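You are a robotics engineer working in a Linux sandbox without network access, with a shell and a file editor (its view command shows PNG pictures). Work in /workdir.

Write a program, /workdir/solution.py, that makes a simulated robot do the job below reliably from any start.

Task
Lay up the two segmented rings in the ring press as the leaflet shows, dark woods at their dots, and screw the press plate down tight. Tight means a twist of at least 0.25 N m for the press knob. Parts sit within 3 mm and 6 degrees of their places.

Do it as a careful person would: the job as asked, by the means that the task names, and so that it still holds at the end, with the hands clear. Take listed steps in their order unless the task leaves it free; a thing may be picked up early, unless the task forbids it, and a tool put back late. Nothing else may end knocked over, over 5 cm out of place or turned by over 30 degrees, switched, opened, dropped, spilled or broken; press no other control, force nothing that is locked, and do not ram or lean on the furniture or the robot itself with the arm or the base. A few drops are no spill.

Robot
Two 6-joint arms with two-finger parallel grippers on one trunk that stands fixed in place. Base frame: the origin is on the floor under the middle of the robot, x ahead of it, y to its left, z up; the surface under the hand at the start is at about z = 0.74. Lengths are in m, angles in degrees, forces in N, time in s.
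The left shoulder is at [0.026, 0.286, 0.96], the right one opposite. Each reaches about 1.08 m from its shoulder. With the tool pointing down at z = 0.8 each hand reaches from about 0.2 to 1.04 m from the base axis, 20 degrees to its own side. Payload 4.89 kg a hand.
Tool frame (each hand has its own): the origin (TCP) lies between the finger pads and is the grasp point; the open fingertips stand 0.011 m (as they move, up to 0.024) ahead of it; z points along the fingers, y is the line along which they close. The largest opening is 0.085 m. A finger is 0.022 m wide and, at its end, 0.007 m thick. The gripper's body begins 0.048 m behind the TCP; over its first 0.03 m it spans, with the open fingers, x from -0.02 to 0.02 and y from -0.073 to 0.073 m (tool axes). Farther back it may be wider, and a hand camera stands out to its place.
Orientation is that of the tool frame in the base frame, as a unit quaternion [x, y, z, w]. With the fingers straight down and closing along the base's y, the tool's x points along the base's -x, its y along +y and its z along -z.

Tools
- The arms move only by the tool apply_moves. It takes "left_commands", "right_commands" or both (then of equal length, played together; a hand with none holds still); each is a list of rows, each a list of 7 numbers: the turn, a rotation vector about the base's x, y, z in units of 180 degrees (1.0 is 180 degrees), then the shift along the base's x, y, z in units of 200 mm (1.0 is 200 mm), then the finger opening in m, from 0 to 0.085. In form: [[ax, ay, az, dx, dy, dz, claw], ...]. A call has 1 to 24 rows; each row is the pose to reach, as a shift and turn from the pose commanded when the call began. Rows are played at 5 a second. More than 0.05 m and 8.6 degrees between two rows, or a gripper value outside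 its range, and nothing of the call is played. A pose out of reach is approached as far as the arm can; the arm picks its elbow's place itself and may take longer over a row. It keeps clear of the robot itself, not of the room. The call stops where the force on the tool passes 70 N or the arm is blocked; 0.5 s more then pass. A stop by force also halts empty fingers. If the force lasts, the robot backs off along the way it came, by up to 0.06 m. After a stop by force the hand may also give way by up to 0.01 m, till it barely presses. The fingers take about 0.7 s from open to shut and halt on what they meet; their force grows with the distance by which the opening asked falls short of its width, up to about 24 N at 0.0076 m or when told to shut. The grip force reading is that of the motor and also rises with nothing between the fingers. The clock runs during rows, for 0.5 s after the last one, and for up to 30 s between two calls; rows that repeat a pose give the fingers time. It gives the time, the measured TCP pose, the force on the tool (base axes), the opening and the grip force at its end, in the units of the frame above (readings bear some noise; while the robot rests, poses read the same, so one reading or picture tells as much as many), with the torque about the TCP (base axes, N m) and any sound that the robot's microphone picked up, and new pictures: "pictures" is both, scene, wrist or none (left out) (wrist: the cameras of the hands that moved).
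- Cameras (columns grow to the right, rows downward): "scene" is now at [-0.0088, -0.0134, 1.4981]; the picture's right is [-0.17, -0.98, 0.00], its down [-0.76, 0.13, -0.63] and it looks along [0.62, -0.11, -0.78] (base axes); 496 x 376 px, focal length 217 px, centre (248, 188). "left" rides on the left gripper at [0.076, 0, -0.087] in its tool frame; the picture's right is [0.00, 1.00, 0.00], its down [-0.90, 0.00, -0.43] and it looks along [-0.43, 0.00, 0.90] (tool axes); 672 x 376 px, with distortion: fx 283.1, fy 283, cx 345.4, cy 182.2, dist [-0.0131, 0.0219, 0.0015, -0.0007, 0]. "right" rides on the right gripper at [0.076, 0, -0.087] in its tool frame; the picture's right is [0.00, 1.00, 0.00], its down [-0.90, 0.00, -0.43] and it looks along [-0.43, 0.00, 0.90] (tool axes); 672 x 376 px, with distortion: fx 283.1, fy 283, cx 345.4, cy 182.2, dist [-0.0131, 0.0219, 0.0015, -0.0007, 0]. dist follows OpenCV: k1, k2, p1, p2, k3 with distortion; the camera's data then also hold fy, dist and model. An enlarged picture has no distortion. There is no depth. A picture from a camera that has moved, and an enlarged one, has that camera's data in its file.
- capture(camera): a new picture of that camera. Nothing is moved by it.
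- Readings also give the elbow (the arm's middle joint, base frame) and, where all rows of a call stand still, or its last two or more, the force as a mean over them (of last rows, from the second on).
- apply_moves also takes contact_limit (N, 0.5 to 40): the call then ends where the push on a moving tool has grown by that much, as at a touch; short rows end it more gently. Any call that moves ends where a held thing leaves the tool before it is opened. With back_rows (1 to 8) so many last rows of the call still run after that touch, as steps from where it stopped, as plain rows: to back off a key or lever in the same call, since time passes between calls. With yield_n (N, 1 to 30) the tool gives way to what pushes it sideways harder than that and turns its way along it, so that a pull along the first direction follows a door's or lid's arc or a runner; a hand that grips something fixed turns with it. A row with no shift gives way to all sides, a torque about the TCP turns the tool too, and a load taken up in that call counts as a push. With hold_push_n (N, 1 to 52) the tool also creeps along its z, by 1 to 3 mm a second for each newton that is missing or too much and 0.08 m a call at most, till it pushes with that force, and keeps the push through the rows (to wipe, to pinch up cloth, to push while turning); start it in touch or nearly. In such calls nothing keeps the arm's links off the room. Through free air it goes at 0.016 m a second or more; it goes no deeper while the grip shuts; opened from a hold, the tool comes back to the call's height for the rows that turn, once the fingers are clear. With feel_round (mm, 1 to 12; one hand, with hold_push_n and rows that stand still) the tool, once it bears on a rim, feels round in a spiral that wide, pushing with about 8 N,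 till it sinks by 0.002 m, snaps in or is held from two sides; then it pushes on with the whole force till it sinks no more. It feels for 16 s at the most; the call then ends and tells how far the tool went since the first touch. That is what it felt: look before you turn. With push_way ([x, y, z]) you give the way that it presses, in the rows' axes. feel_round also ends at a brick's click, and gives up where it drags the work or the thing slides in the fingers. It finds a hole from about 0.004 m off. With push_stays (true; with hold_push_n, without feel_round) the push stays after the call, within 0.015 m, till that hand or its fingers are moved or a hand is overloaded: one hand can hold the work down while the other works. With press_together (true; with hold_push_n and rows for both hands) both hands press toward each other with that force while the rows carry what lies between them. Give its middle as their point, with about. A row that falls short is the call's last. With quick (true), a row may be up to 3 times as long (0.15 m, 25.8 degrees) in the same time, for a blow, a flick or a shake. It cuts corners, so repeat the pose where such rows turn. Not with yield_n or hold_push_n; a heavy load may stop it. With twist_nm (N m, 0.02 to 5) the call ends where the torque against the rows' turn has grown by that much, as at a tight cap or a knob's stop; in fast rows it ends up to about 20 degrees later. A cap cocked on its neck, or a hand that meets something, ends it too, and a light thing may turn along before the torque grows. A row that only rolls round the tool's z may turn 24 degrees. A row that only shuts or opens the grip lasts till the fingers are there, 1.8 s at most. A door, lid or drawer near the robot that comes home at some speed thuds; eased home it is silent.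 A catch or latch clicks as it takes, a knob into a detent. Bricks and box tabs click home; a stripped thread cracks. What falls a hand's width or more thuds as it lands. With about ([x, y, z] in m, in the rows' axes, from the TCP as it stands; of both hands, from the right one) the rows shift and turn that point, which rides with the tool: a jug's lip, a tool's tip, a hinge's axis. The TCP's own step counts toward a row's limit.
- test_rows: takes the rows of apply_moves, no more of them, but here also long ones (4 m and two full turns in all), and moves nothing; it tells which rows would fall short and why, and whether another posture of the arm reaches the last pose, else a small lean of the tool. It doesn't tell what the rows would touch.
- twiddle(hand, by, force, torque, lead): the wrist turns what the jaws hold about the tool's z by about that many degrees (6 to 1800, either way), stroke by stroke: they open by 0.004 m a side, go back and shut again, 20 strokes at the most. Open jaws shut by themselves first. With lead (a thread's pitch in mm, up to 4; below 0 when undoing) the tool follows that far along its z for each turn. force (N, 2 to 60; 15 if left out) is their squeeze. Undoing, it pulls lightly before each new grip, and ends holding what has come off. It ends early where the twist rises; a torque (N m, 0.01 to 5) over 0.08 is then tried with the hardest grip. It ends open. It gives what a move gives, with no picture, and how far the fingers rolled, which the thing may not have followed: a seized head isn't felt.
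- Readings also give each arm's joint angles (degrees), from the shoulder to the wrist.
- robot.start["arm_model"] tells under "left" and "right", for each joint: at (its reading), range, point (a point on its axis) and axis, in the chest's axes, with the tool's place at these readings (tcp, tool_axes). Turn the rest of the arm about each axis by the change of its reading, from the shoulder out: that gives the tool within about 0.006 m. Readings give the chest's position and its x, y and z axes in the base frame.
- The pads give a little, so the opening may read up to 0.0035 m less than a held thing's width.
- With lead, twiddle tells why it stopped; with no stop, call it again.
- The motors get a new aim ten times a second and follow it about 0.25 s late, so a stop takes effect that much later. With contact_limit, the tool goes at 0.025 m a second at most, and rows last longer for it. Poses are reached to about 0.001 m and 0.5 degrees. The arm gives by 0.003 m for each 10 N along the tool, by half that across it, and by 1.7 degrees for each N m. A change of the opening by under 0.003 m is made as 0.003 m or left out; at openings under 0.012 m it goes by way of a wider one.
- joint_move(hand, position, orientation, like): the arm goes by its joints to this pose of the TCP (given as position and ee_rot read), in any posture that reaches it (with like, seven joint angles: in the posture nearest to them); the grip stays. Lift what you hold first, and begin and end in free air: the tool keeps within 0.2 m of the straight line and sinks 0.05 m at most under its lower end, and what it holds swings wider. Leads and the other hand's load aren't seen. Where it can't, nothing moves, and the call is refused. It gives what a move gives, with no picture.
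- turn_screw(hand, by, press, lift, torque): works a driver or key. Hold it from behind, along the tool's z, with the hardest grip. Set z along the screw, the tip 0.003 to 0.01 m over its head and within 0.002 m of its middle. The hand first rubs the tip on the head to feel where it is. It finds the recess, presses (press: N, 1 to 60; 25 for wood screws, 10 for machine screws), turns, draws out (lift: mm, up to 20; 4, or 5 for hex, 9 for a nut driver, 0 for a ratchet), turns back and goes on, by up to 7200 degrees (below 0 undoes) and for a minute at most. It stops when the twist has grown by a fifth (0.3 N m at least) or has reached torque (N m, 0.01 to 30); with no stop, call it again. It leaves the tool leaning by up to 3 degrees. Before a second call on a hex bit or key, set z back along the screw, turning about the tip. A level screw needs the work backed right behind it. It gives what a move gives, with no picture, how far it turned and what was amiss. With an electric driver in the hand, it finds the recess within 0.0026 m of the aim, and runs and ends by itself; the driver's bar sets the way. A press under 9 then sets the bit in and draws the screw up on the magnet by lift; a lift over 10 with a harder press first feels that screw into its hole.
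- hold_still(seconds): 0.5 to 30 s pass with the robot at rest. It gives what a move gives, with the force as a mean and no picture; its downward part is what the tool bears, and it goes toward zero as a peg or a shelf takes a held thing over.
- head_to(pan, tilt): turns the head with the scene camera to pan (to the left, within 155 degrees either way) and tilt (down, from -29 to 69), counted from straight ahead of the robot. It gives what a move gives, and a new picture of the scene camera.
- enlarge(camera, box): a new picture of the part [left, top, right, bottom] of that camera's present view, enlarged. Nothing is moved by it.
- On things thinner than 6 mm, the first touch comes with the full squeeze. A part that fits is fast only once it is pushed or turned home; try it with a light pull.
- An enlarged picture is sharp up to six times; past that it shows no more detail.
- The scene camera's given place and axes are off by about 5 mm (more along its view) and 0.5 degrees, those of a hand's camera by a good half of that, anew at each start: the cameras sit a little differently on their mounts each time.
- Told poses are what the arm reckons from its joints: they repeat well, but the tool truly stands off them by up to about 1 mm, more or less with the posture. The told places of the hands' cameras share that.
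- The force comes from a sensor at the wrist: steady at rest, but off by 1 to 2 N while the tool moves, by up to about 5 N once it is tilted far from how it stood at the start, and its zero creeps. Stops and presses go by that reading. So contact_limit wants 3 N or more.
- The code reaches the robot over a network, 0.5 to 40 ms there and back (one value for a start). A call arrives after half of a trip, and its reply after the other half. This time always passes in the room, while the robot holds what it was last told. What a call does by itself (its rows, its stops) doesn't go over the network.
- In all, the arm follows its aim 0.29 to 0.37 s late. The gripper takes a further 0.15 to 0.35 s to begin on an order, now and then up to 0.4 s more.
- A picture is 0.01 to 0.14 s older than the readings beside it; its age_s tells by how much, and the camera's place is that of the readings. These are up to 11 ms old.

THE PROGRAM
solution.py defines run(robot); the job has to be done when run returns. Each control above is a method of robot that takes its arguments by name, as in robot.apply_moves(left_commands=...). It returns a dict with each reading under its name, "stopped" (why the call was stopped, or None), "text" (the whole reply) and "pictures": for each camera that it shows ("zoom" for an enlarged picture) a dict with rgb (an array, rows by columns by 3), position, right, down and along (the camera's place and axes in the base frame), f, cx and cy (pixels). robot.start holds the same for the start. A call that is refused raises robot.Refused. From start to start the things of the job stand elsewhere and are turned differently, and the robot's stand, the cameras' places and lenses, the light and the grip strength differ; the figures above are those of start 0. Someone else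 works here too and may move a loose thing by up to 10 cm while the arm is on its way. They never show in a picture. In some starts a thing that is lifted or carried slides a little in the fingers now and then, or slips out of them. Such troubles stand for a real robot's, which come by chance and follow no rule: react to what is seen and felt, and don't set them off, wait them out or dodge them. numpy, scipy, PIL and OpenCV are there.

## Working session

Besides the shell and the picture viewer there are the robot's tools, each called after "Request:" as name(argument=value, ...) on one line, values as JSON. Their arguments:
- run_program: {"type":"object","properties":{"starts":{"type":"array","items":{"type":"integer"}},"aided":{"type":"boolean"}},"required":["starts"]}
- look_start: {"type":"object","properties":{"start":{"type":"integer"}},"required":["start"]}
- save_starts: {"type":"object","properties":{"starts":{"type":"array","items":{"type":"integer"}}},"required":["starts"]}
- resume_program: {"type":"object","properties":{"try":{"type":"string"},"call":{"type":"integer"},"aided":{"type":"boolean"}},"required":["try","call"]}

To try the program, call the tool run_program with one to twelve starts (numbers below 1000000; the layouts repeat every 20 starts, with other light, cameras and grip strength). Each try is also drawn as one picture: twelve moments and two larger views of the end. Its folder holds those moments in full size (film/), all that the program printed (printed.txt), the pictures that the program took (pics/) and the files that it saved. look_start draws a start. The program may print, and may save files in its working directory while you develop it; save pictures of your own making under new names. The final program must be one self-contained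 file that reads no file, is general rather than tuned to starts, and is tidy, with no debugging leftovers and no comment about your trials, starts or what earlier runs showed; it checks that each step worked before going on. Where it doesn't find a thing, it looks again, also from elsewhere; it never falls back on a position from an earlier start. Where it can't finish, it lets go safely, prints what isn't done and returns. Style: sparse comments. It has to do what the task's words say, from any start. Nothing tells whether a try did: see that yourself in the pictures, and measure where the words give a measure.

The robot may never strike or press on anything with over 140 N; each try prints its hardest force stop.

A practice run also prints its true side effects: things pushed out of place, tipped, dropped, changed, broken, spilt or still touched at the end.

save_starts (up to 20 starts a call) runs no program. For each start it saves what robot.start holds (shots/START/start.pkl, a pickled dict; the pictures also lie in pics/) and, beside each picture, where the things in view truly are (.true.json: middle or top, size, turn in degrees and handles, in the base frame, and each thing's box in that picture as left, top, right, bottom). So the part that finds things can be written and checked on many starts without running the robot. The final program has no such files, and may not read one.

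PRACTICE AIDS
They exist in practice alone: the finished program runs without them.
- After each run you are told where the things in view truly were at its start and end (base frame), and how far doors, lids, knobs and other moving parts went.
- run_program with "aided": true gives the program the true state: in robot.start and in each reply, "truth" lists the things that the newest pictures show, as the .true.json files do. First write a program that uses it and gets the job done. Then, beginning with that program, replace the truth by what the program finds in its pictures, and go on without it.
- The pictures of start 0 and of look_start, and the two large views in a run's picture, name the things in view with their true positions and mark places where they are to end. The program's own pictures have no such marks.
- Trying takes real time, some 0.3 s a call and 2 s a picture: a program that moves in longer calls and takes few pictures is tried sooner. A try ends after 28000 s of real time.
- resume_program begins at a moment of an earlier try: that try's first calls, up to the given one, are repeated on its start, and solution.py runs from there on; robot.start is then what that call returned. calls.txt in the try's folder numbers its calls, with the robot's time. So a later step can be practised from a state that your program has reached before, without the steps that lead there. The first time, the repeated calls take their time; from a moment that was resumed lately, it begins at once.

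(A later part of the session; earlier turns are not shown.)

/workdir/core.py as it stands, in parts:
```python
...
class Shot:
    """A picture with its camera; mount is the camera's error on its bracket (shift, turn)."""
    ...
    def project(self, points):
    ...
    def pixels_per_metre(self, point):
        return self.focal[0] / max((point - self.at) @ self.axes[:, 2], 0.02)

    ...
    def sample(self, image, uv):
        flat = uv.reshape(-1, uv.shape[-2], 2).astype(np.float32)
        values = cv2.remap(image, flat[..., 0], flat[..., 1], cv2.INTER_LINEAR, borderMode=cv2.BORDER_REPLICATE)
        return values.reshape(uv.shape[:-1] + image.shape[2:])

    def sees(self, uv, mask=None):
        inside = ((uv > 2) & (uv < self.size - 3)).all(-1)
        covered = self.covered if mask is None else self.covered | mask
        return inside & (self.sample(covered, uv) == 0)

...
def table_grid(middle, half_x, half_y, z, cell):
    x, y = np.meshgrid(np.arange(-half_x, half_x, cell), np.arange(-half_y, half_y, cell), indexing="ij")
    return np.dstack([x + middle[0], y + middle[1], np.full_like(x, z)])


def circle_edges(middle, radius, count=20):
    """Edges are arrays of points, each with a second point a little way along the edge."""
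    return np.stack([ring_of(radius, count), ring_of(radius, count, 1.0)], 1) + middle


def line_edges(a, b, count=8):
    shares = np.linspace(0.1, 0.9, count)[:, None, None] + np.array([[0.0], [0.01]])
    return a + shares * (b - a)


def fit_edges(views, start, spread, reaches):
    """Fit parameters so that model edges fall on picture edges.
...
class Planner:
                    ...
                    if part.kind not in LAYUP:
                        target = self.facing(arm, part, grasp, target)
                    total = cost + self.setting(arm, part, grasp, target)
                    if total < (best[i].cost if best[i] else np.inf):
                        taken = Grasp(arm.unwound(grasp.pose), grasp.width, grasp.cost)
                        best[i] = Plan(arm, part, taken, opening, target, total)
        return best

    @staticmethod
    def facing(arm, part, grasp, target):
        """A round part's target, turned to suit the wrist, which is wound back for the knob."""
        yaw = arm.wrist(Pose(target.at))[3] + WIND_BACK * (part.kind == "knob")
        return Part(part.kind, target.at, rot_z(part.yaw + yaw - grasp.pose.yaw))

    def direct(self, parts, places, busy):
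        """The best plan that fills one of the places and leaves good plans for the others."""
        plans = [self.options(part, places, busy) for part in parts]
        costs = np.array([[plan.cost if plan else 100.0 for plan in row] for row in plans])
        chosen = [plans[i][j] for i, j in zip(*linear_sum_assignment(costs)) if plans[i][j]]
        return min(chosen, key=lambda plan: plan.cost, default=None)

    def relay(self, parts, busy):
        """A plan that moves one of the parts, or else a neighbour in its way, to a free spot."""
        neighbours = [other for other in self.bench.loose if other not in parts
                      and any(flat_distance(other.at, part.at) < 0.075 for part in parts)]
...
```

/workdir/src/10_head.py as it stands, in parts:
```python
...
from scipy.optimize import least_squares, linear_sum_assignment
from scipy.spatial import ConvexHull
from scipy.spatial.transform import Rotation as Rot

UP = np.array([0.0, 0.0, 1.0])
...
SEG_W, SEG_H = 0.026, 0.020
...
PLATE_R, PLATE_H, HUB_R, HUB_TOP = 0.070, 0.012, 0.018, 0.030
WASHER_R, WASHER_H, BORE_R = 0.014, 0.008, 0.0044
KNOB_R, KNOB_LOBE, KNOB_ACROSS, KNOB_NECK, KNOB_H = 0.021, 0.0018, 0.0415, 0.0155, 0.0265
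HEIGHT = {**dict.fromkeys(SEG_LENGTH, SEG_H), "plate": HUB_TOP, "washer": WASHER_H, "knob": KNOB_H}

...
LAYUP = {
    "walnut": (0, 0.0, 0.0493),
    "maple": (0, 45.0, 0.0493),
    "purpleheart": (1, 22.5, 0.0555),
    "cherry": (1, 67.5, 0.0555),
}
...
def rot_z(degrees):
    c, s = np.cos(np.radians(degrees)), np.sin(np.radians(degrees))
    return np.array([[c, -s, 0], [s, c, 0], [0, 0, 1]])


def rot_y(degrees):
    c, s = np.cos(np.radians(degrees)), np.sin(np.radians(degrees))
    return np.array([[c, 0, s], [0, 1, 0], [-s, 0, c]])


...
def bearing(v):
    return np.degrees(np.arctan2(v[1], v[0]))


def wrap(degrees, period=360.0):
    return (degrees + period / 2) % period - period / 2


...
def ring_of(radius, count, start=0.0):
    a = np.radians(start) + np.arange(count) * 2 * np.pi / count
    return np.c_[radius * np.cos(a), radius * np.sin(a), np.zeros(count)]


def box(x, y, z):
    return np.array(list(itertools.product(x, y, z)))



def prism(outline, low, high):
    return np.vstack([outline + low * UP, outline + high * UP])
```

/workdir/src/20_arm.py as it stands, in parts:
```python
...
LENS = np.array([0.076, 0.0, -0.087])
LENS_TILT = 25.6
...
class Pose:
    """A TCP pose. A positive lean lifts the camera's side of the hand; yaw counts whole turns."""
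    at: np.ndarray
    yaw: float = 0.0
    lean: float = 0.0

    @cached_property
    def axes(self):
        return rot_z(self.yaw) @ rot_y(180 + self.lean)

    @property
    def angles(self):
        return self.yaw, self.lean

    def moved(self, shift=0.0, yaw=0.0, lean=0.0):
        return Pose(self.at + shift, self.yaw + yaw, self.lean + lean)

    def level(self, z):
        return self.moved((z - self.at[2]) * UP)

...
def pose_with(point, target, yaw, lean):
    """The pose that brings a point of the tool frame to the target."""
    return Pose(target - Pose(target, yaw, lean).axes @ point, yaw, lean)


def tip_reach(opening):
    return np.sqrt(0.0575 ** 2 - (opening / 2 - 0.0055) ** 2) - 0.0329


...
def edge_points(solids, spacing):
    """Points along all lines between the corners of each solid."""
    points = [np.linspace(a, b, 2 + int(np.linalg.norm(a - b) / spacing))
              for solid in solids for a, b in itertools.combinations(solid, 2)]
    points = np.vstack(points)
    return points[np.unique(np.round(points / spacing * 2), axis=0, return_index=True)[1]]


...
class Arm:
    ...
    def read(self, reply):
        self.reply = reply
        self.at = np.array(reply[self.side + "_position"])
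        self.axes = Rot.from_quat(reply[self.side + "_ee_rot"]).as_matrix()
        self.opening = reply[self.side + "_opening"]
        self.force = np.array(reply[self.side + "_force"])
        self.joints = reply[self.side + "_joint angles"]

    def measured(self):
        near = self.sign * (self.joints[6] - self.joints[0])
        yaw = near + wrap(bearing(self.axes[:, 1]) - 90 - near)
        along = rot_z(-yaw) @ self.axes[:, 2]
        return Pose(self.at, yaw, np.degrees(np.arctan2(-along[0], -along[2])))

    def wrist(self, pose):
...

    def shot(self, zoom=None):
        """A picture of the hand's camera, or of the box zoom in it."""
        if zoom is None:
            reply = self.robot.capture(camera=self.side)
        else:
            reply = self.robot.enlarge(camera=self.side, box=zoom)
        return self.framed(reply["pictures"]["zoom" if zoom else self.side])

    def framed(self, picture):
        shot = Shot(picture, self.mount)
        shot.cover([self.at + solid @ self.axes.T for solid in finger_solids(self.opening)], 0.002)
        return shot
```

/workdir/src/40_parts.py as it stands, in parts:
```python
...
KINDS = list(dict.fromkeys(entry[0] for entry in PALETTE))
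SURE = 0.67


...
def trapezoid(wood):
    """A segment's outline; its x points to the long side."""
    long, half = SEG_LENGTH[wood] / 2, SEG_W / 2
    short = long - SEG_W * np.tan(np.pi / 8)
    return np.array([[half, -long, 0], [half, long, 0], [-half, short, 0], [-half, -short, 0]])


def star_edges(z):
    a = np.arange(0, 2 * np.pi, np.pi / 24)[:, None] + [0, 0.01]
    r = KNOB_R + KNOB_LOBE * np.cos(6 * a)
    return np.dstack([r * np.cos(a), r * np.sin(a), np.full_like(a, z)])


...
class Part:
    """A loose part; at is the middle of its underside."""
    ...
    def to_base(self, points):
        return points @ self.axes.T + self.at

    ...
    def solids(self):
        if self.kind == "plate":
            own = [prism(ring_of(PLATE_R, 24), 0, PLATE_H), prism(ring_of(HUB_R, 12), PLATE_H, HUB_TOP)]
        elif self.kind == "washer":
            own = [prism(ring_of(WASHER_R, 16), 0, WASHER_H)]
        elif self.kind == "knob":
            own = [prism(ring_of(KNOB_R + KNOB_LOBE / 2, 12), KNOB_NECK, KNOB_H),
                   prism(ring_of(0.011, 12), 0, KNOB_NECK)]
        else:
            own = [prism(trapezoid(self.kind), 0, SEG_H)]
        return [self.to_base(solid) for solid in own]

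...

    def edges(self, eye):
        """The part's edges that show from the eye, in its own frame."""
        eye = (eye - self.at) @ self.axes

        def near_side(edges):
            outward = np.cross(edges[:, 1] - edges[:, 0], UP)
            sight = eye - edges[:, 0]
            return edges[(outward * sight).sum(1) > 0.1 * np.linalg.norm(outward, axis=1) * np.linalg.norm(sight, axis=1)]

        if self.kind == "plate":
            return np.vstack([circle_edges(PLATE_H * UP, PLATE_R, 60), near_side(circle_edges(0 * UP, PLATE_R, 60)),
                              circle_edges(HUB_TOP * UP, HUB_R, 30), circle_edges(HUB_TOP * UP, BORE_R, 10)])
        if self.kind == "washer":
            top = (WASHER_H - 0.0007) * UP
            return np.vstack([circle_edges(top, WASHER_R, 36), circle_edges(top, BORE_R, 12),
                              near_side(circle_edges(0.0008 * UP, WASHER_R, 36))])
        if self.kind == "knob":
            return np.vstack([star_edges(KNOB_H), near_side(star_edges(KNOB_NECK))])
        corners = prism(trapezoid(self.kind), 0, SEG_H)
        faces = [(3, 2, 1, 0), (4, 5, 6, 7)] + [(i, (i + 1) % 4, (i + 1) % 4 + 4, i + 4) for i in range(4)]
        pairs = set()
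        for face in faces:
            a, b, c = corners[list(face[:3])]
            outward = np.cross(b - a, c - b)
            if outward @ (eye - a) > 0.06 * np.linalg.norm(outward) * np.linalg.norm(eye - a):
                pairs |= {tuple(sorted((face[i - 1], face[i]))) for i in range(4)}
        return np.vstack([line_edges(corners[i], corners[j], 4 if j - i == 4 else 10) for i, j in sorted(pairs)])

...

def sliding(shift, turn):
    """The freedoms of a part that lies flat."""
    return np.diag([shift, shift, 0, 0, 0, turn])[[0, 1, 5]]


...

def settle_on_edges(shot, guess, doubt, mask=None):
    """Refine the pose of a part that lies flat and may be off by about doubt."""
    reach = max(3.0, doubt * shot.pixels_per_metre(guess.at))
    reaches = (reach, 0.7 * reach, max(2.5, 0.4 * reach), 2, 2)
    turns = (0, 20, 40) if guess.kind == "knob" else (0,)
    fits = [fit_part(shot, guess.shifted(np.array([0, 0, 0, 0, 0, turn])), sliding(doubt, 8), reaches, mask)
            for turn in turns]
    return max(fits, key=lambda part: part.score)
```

View /tmp/a.png

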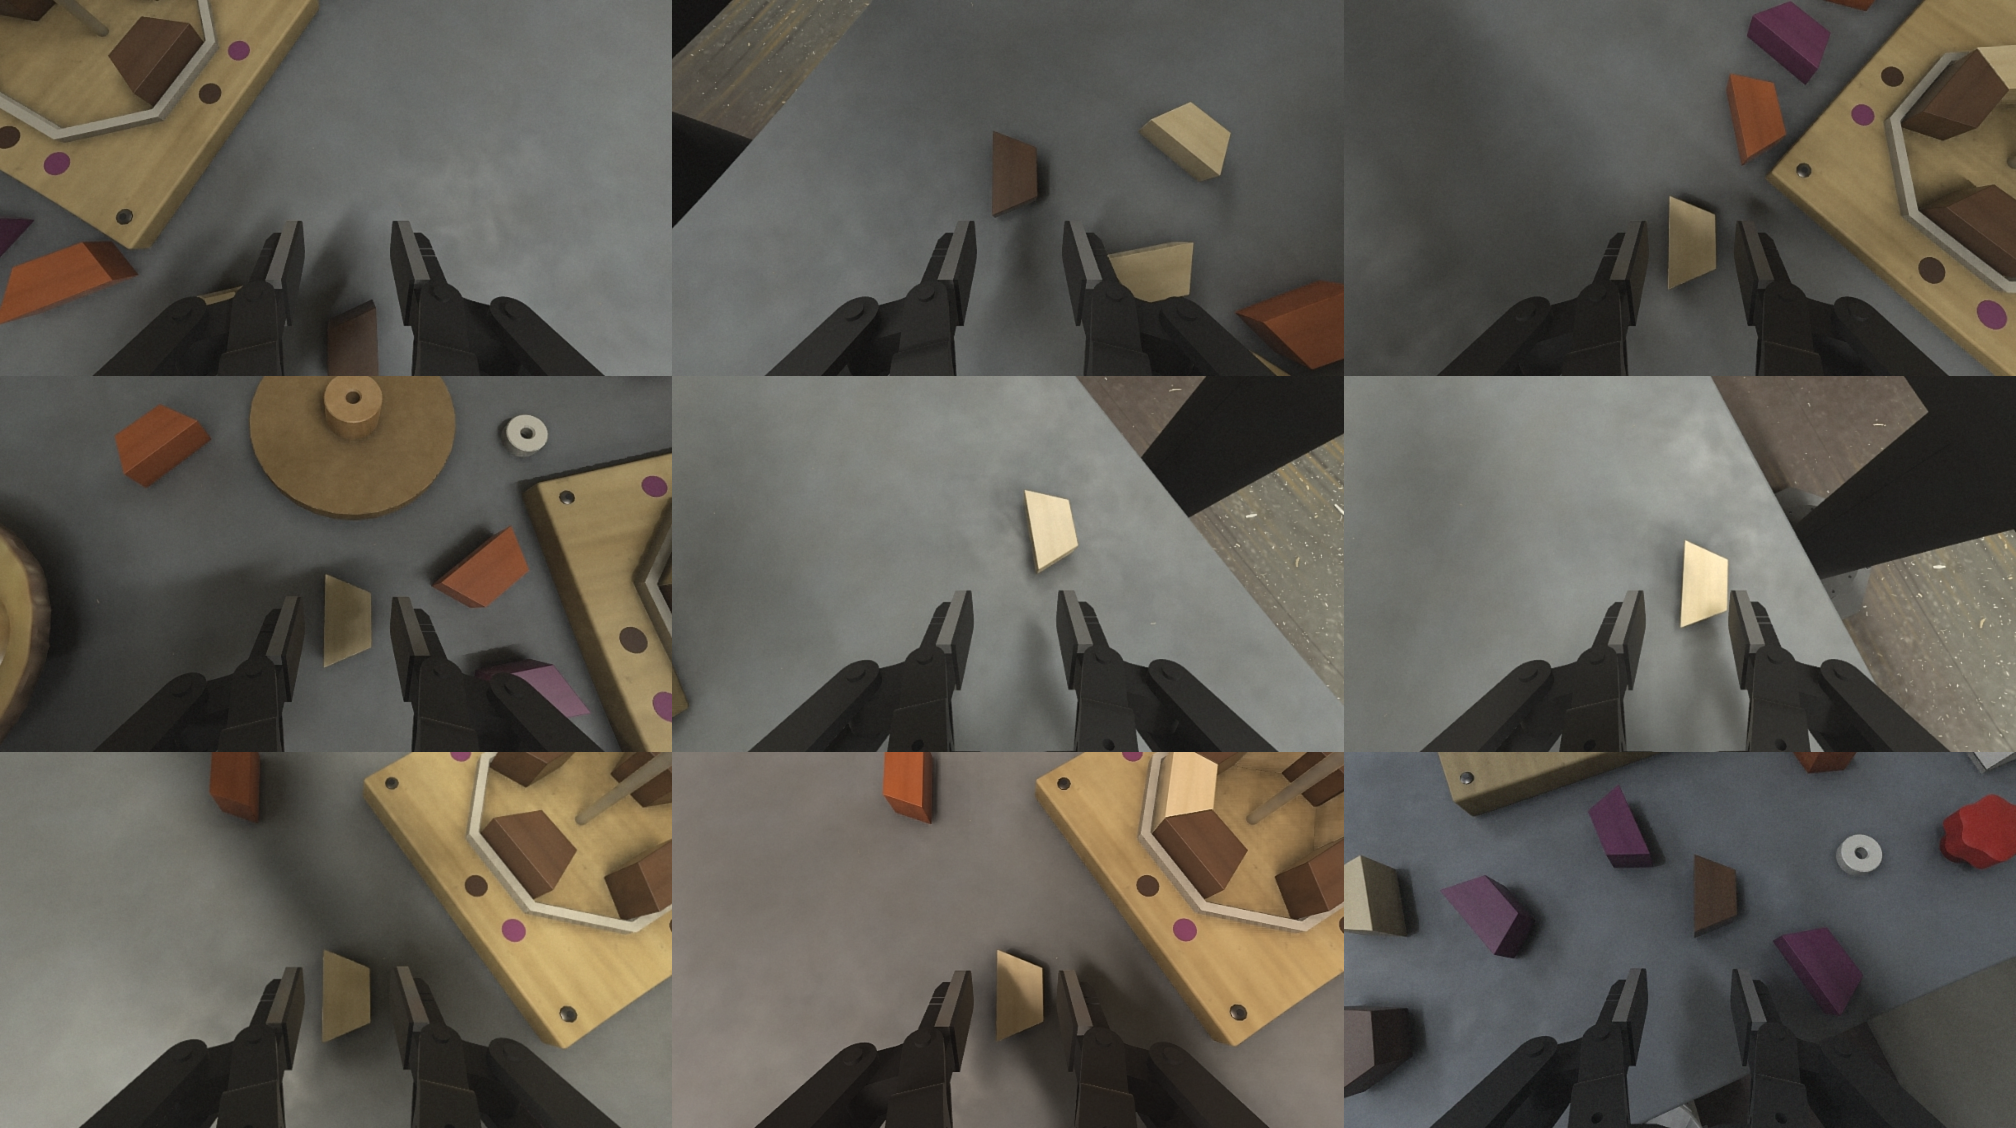

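```bash
cd /workdir && cp -r src /tmp/src_v1 && python - <<'E'
def sub(p, *pairs):
    s=open(p).read()
    for a,b in pairs:
        assert s.count(a)==1,(p,a,s.count(a))
        s=s.replace(a,b)
    open(p,'w').write(s)

sub('src/10_head.py',
("""    return np.array(list(itertools.product(x, y, z)))



""","""    return np.array(list(itertools.product(x, y, z)))


"""),
("from scipy.spatial import ConvexHull\n","from scipy.spatial import ConvexHull, distance\n"))

sub('src/20_arm.py',
('''def tip_reach(opening):''','''def angles_of(axes, near):
    """The yaw nearest to near and the lean of a hand with these axes."""
    yaw = near + wrap(bearing(axes[:, 1]) - 90 - near)
    along = rot_z(-yaw) @ axes[:, 2]
    return yaw, np.degrees(np.arctan2(-along[0], -along[2]))


def looking_at(point, away, yaw, lean, aside=0.0):
    """The pose from which the hand's camera has a point just above the fingers, or so many degrees aside."""
    sight = rot_y(8 - LENS_TILT) @ [0, np.sin(np.radians(aside)), np.cos(np.radians(aside))]
    return pose_with(LENS + away * sight, point, yaw, lean)


def tip_reach(opening):'''),
('''        near = self.sign * (self.joints[6] - self.joints[0])
        yaw = near + wrap(bearing(self.axes[:, 1]) - 90 - near)
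        along = rot_z(-yaw) @ self.axes[:, 2]
        return Pose(self.at, yaw, np.degrees(np.arctan2(-along[0], -along[2])))
''','''        return Pose(self.at, *angles_of(self.axes, self.sign * (self.joints[6] - self.joints[0])))
'''),
('''    def shot(self, zoom=None):
        """A picture of the hand's camera, or of the box zoom in it."""
        if zoom is None:
            reply = self.robot.capture(camera=self.side)
        else:
            reply = self.robot.enlarge(camera=self.side, box=zoom)
        return self.framed(reply["pictures"]["zoom" if zoom else self.side])

    def framed(self, picture):
        shot = Shot(picture, self.mount)
''','''    def shot(self):
        shot = Shot(self.robot.capture(camera=self.side)["pictures"][self.side], self.mount)
'''),
('''        self.joints = reply''','''        self.twist = reply[self.side + "_torque"][2]
        self.joints = reply'''),
('''        self.force = np.array(reply[self.side + "_force"])
''',''))

s=open('src/40_parts.py').read()
a=s.index("    def edges(self, eye):"); b=s.index("def sliding(")
s=s[:a]+'''    def edges(self, eye, top_only=False):
        """The part's edges that show from the eye, in its own frame."""
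        eye = (eye - self.at) @ self.axes

        def near_side(edges):
            outward = np.cross(edges[:, 1] - edges[:, 0], UP)
            sight = eye - edges[:, 0]
            return edges[(outward * sight).sum(1) > 0.1 * np.linalg.norm(outward, axis=1) * np.linalg.norm(sight, axis=1)]

        def rims(outline, low, high):
            under, over = outline + low * UP, outline + high * UP
            return [under if eye[2] < low else near_side(under), over if eye[2] > high else near_side(over)]

        if self.kind == "plate":
            return np.vstack(rims(circle_edges(0, PLATE_R, 60), 0, PLATE_H)
                             + [circle_edges(HUB_TOP * UP, HUB_R, 30), circle_edges(HUB_TOP * UP, BORE_R, 10)])
        if self.kind == "washer":
            return np.vstack(rims(circle_edges(0, WASHER_R, 36), 0.0008, WASHER_H - 0.0007)
                             + [circle_edges((WASHER_H - 0.0007) * (eye[2] > 0) * UP, BORE_R, 12)])
        if self.kind == "knob":
            return np.vstack(rims(star_edges(), KNOB_NECK, KNOB_H) + [circle_edges(0, NECK_R, 16)] * bool(eye[2] < 0))
        corners = prism(trapezoid(self.kind), 0, SEG_H)
        faces = [(4, 5, 6, 7), (3, 2, 1, 0)] + [(i, (i + 1) % 4, (i + 1) % 4 + 4, i + 4) for i in range(4)]
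        pairs = set()
        for face in faces[:1] if top_only else faces:
            a, b, c = corners[list(face[:3])]
            outward = np.cross(b - a, c - b)
            if top_only or outward @ (eye - a) > 0.06 * np.linalg.norm(outward) * np.linalg.norm(eye - a):
                pairs |= {tuple(sorted((face[i - 1], face[i]))) for i in range(4)}
        return np.vstack([line_edges(corners[i], corners[j], 4 if j - i == 4 else 10) for i, j in sorted(pairs)])

    def shifted(self, x):
        """The part moved by x[:3] and turned about its middle by the rotation vector x[3:], in degrees."""
        turn = Rot.from_rotvec(x[3:], degrees=True).as_matrix()
        return Part.about(self.kind, self.middle + x[:3], turn @ self.axes, self.score)

    def fills(self, place):
        turn = wrap(self.yaw - place.yaw) if self.kind in LAYUP else 0
        return np.linalg.norm(self.middle - place.middle) < FIT_M and max(abs(turn), self.tilt) < FIT_DEGREES


def fit_part(views, guess, freedoms, reaches, top_only=False):
    """Fit a part to pictures, each with a mask of what hides it.

    Each row of freedoms is a likely change of its pose, as Part.shifted takes it.
    """
    def edges_for(shot):
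        edges = part.edges(shot.at, top_only)
        return lambda v: guess.shifted(v @ freedoms).to_base(edges)

    freedoms = np.array(freedoms, float)
    part, x = guess, np.zeros(len(freedoms))
    for stage in (reaches[:-2], reaches[-2:]):
        x, report = fit_edges([(shot, mask, edges_for(shot)) for shot, mask in views], x, np.ones(len(x)), stage)
        part = guess.shifted(x @ freedoms)
    seen, met = (np.concatenate(column) for column in zip(*report))
    part.score = met.sum() / max(seen.sum(), 0.5 * len(seen))
    return part


'''+s[b:]
a=s.index("def settle_on_edges")
s=s[:a]+'''def settle_on_edges(shot, guess, doubt, mask=None, top_only=False):
    """Refine the pose of a part that lies flat and may be off by about doubt."""
    reach = max(3.0, doubt * shot.pixels_per_metre(guess.at))
    reaches = (reach, 0.7 * reach, max(2.5, 0.4 * reach), 2, 2)
    turns = (0, 20, -20) if guess.kind == "knob" else (0,)
    return best_of(fit_part([(shot, mask)], guess.shifted(np.array([0, 0, 0, 0, 0, turn])), sliding(doubt, 8),
                            reaches, top_only) for turn in turns)


def best_of(parts):
    return max(parts, key=lambda part: part.score)


def silhouette_fits(shots, votes, kind, near, floor):
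    """Poses in any attitude that put a part on the best-voted pixels of all the pictures."""
    def support(points, blur):
        total = 0
        for shot, vote in zip(shots, votes):
            uv = shot.project(points)
            soft = cv2.GaussianBlur(vote, (0, 0), blur * shot.pixels_per_metre(near))
            total += np.where(shot.sees(uv), shot.sample(soft, uv), UNKNOWN) / len(shots)
        return total

    def merit(middles, turns, blur):
        points = own @ turns.swapaxes(1, 2) + middles[:, None]
        return support(points, blur).mean(1) - 20 * np.maximum(0, floor - points[..., 2].min(1))

    def shaken(turns, spread):
        return Rot.from_rotvec(chance.normal(0, spread, (len(turns), 3))).as_matrix() @ turns

    chance = np.random.default_rng(0)
    corners = Part.about(kind, np.zeros(3), np.eye(3)).solids()
    own = 0.93 * (edge_points(corners, 0.02) if kind in LAYUP else np.vstack(corners))
    size = np.linalg.norm(own, axis=1).max()
    grid = np.vstack([table_grid(near, 0.13, 0.13, z, 0.004) for z in floor + np.arange(0.005, 0.11, 0.005)])
    spots = support(grid, size / 3) - np.linalg.norm((grid - near)[..., :2], axis=2)
    start = grid.reshape(-1, 3)[spots.argmax()]
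    middles = start + chance.normal(0, size / 8, (4000, 3))
    turns = shaken(np.tile(np.eye(3), (4000, 1, 1)), 2.0)
    for keep, spread in ((300, 1), (300, 0.8), (200, 0.6), (150, 0.5), (100, 0.4), (100, 0.3), (60, 0.2), (60, 0.15)):
        blur = 0.0007 + spread * size / 12
        best = np.argsort(-merit(middles, turns, blur))[:keep]
        middles, turns = np.repeat(middles[best], 12, 0), np.repeat(turns[best], 12, 0)
        fresh = np.arange(len(middles)) % 12 > 0
        middles[fresh] += chance.normal(0, spread * size / 10, (fresh.sum(), 3))
        turns[fresh] = shaken(turns[fresh], 0.2 * spread)
        merits = merit(middles, turns, blur).reshape(keep, 12)
        best = 12 * np.arange(keep) + merits.argmax(1)
        middles, turns, merits = middles[best], turns[best], merits.max(1)
    parts = []
    for i in np.argsort(-merits):
        part = Part.about(kind, middles[i], turns[i], merits[i])
        if all(distance.cdist(np.vstack(part.solids()), np.vstack(other.solids())).min(1).max() > size / 6
               for other in parts):
            parts.append(part)
    return parts[:10]
'''
s=s.replace('''def star_edges(z):
    a = np.arange(0, 2 * np.pi, np.pi / 24)[:, None] + [0, 0.01]
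    r = KNOB_R + KNOB_LOBE * np.cos(6 * a)
    return np.dstack([r * np.cos(a), r * np.sin(a), np.full_like(a, z)])''','''def star_edges():
    a = np.arange(0, 2 * np.pi, np.pi / 24)[:, None] + [0, 0.01]
    r = KNOB_R + KNOB_LOBE * np.cos(6 * a)
    return np.dstack([r * np.cos(a), r * np.sin(a), 0 * a])''')
s=s.replace("prism(ring_of(0.011, 12), 0, KNOB_NECK)","prism(ring_of(NECK_R, 12), 0, KNOB_NECK)")
s=s.replace("SURE = 0.67\n","SURE, UNKNOWN = 0.67, 0.4\nFIT_M, FIT_DEGREES = 0.0025, 5.0\n")
s=s.replace('''    @property
    def yaw(self):''','''    @staticmethod
    def about(kind, middle, axes, score=0.0):
        """The part with this middle; a segment or the washer is the same either way up."""
        if axes[2, 2] < 0 and kind not in ("plate", "knob"):
            axes = axes * [1, -1, -1]
        return Part(kind, middle - HEIGHT[kind] / 2 * axes[:, 2], axes, score)

    @property
    def yaw(self):''')
open('src/40_parts.py','w').write(s)
sub('src/10_head.py',("KNOB_R, KNOB_LOBE, KNOB_ACROSS, KNOB_NECK, KNOB_H = 0.021, 0.0018, 0.0415, 0.0155, 0.0265\n",
"KNOB_R, KNOB_LOBE, KNOB_ACROSS, KNOB_H = 0.021, 0.0018, 0.0415, 0.0265\nNECK_R, KNOB_NECK = 0.011, 0.0155\n"))
E
sed -i 's/KNOB_NECK/NECK_H/g' src/*.py; cat dev/t_cal.py; cat dev/t_plan.py
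```

```text
import sys; sys.path[:0]=['/workdir','/workdir/dev']
import core as S, geo, glob, numpy as np, time
from scipy.spatial.transform import Rotation as Rot
np.set_printoptions(precision=4,suppress=True,linewidth=170)
def shot(f,opening,mount=np.zeros(6)):
    p=geo.load(f); sh=S.Shot(p,mount)
    A=sh.told_axes@np.array([[0,1,0],[-.9018,0,-.4321],[-.4321,0,.9018]]); at=sh.told_at-A@S.LENS
    sh.cover([at+s@A.T for s in S.finger_solids(opening)],0.002); sh.hand=(at,A); return sh
if __name__=='__main__':
  for d in sys.argv[1:]:
    for side in ('left','right'):
        F=sorted(glob.glob(f'{d}/pics/*{side}.png'))[1:9]
        if len(F)<8: continue
        t=time.time(); r=S.calibrate([shot(f,.085) for f in F[4:]],[shot(f,0) for f in F[:4]]); print(d,side,*r,round(time.time()-t,1))
import sys; sys.path.insert(0,'/workdir'); sys.path.insert(0,'/workdir/dev')
import core as S, pickle, numpy as np, json, time, glob
np.set_printoptions(precision=3,suppress=True,linewidth=170)
for s in map(int,sys.argv[1:]):
    d=pickle.load(open(f'shots/{s}/start.pkl','rb'))
    class R: start=d
    arms=[S.Arm(R,c) for c in ('left','right')]
    C=np.load('dev/pressxy.npy')[s]; C[2]=0.758
    b=S.Bench(np.append(C,0)); T={}
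    for f in glob.glob(f'shots/{s}/pics/*.true.json'):
        for t in json.load(open(f))['things']: T[tuple(np.round(t['centre'],3))]=t
    b.loose=[S.Part(t['name'].split()[0],np.array(t['centre'])-[0,0,.01],S.rot_z(t['yaw']),1) for t in T.values()]
    b.loose.append(S.Part('plate',C+[.17,.2,-.018],score=1))
    g=b.grid-C; b.clutter=np.float32(np.clip((g[...,0]-0.255)*2.1,0,.29)*(abs(g[...,1])<0.235)+0.095*((g[...,1]>0.34)&(abs(g[...,0]+.085)<.035)|(np.hypot(g[...,0]-.085,g[...,1]-.46)<.09)))
    b.on_table=b.grid[...,1]>C[1]-0.33
    P=S.Planner(b,arms); busy=None; out=[]; t0=time.time()
    for a in arms: a.pose=a.home
    for it in range(24):
        pl=b.open_places()
        if pl[0].kind=='washer': break
        parts=[p for p in b.loose if p.kind==pl[0].kind]
        if not parts: out.append('MISSING'); break
        plan=P.direct(parts,pl,busy); tag=''
        if not plan: plan=P.relay(parts,busy); tag='R'
        if not plan: out.append('STUCK'); break
        a=plan.arm
        try:
            if busy and busy is not a: P.route(busy,busy.pose,busy.home,0.04,None); busy.pose=busy.home
            busy=a; g=plan.grasp.pose
            P.route(a,a.pose,g.moved(S.LOOK_RISE*S.UP),plan.opening,None)
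            seat=a.unwound(S.carried(g,plan.part,plan.target)); hov=seat.moved((0.053*S.UP if plan.part.kind=='plate' else S.way_in(plan.target)[0]) if not tag else S.LOOK_RISE*S.UP)
            a.pose=g.level(hov.at[2]); b.loose.remove(plan.part)
            held=S.Part(plan.part.kind,(plan.part.at-g.at)@g.axes,g.axes.T@plan.part.axes)
            w=P.route(a,a.pose,hov,plan.grasp.width,held)
            if max(p.at[2] for p in w)>hov.at[2]+.001: tag+='^'
            if any(p.lean!=g.lean and p.lean==0 for p in w): tag+='|'
            a.pose=seat.moved(0.05*S.UP)
        except S.Setback as e: out.append('NOWAY'); break
        if 'R' in tag: b.loose.append(plan.target)
        else: b.laid[[p for p in pl if S.flat_distance(p.at,plan.target.at)<1e-6][0]]=plan.target
        out.append(f'{plan.part.kind[0]}{a.side[0].upper()}{plan.cost:.0f}{tag}')
    import t_chart,cv2; b.bare=b.on_table; cv2.imwrite(f'pics/pl_{s}.png',t_chart.draw(b,5)[150:900,300:1100])
    print(s,len(T),' '.join(out),round(time.time()-t0))
```

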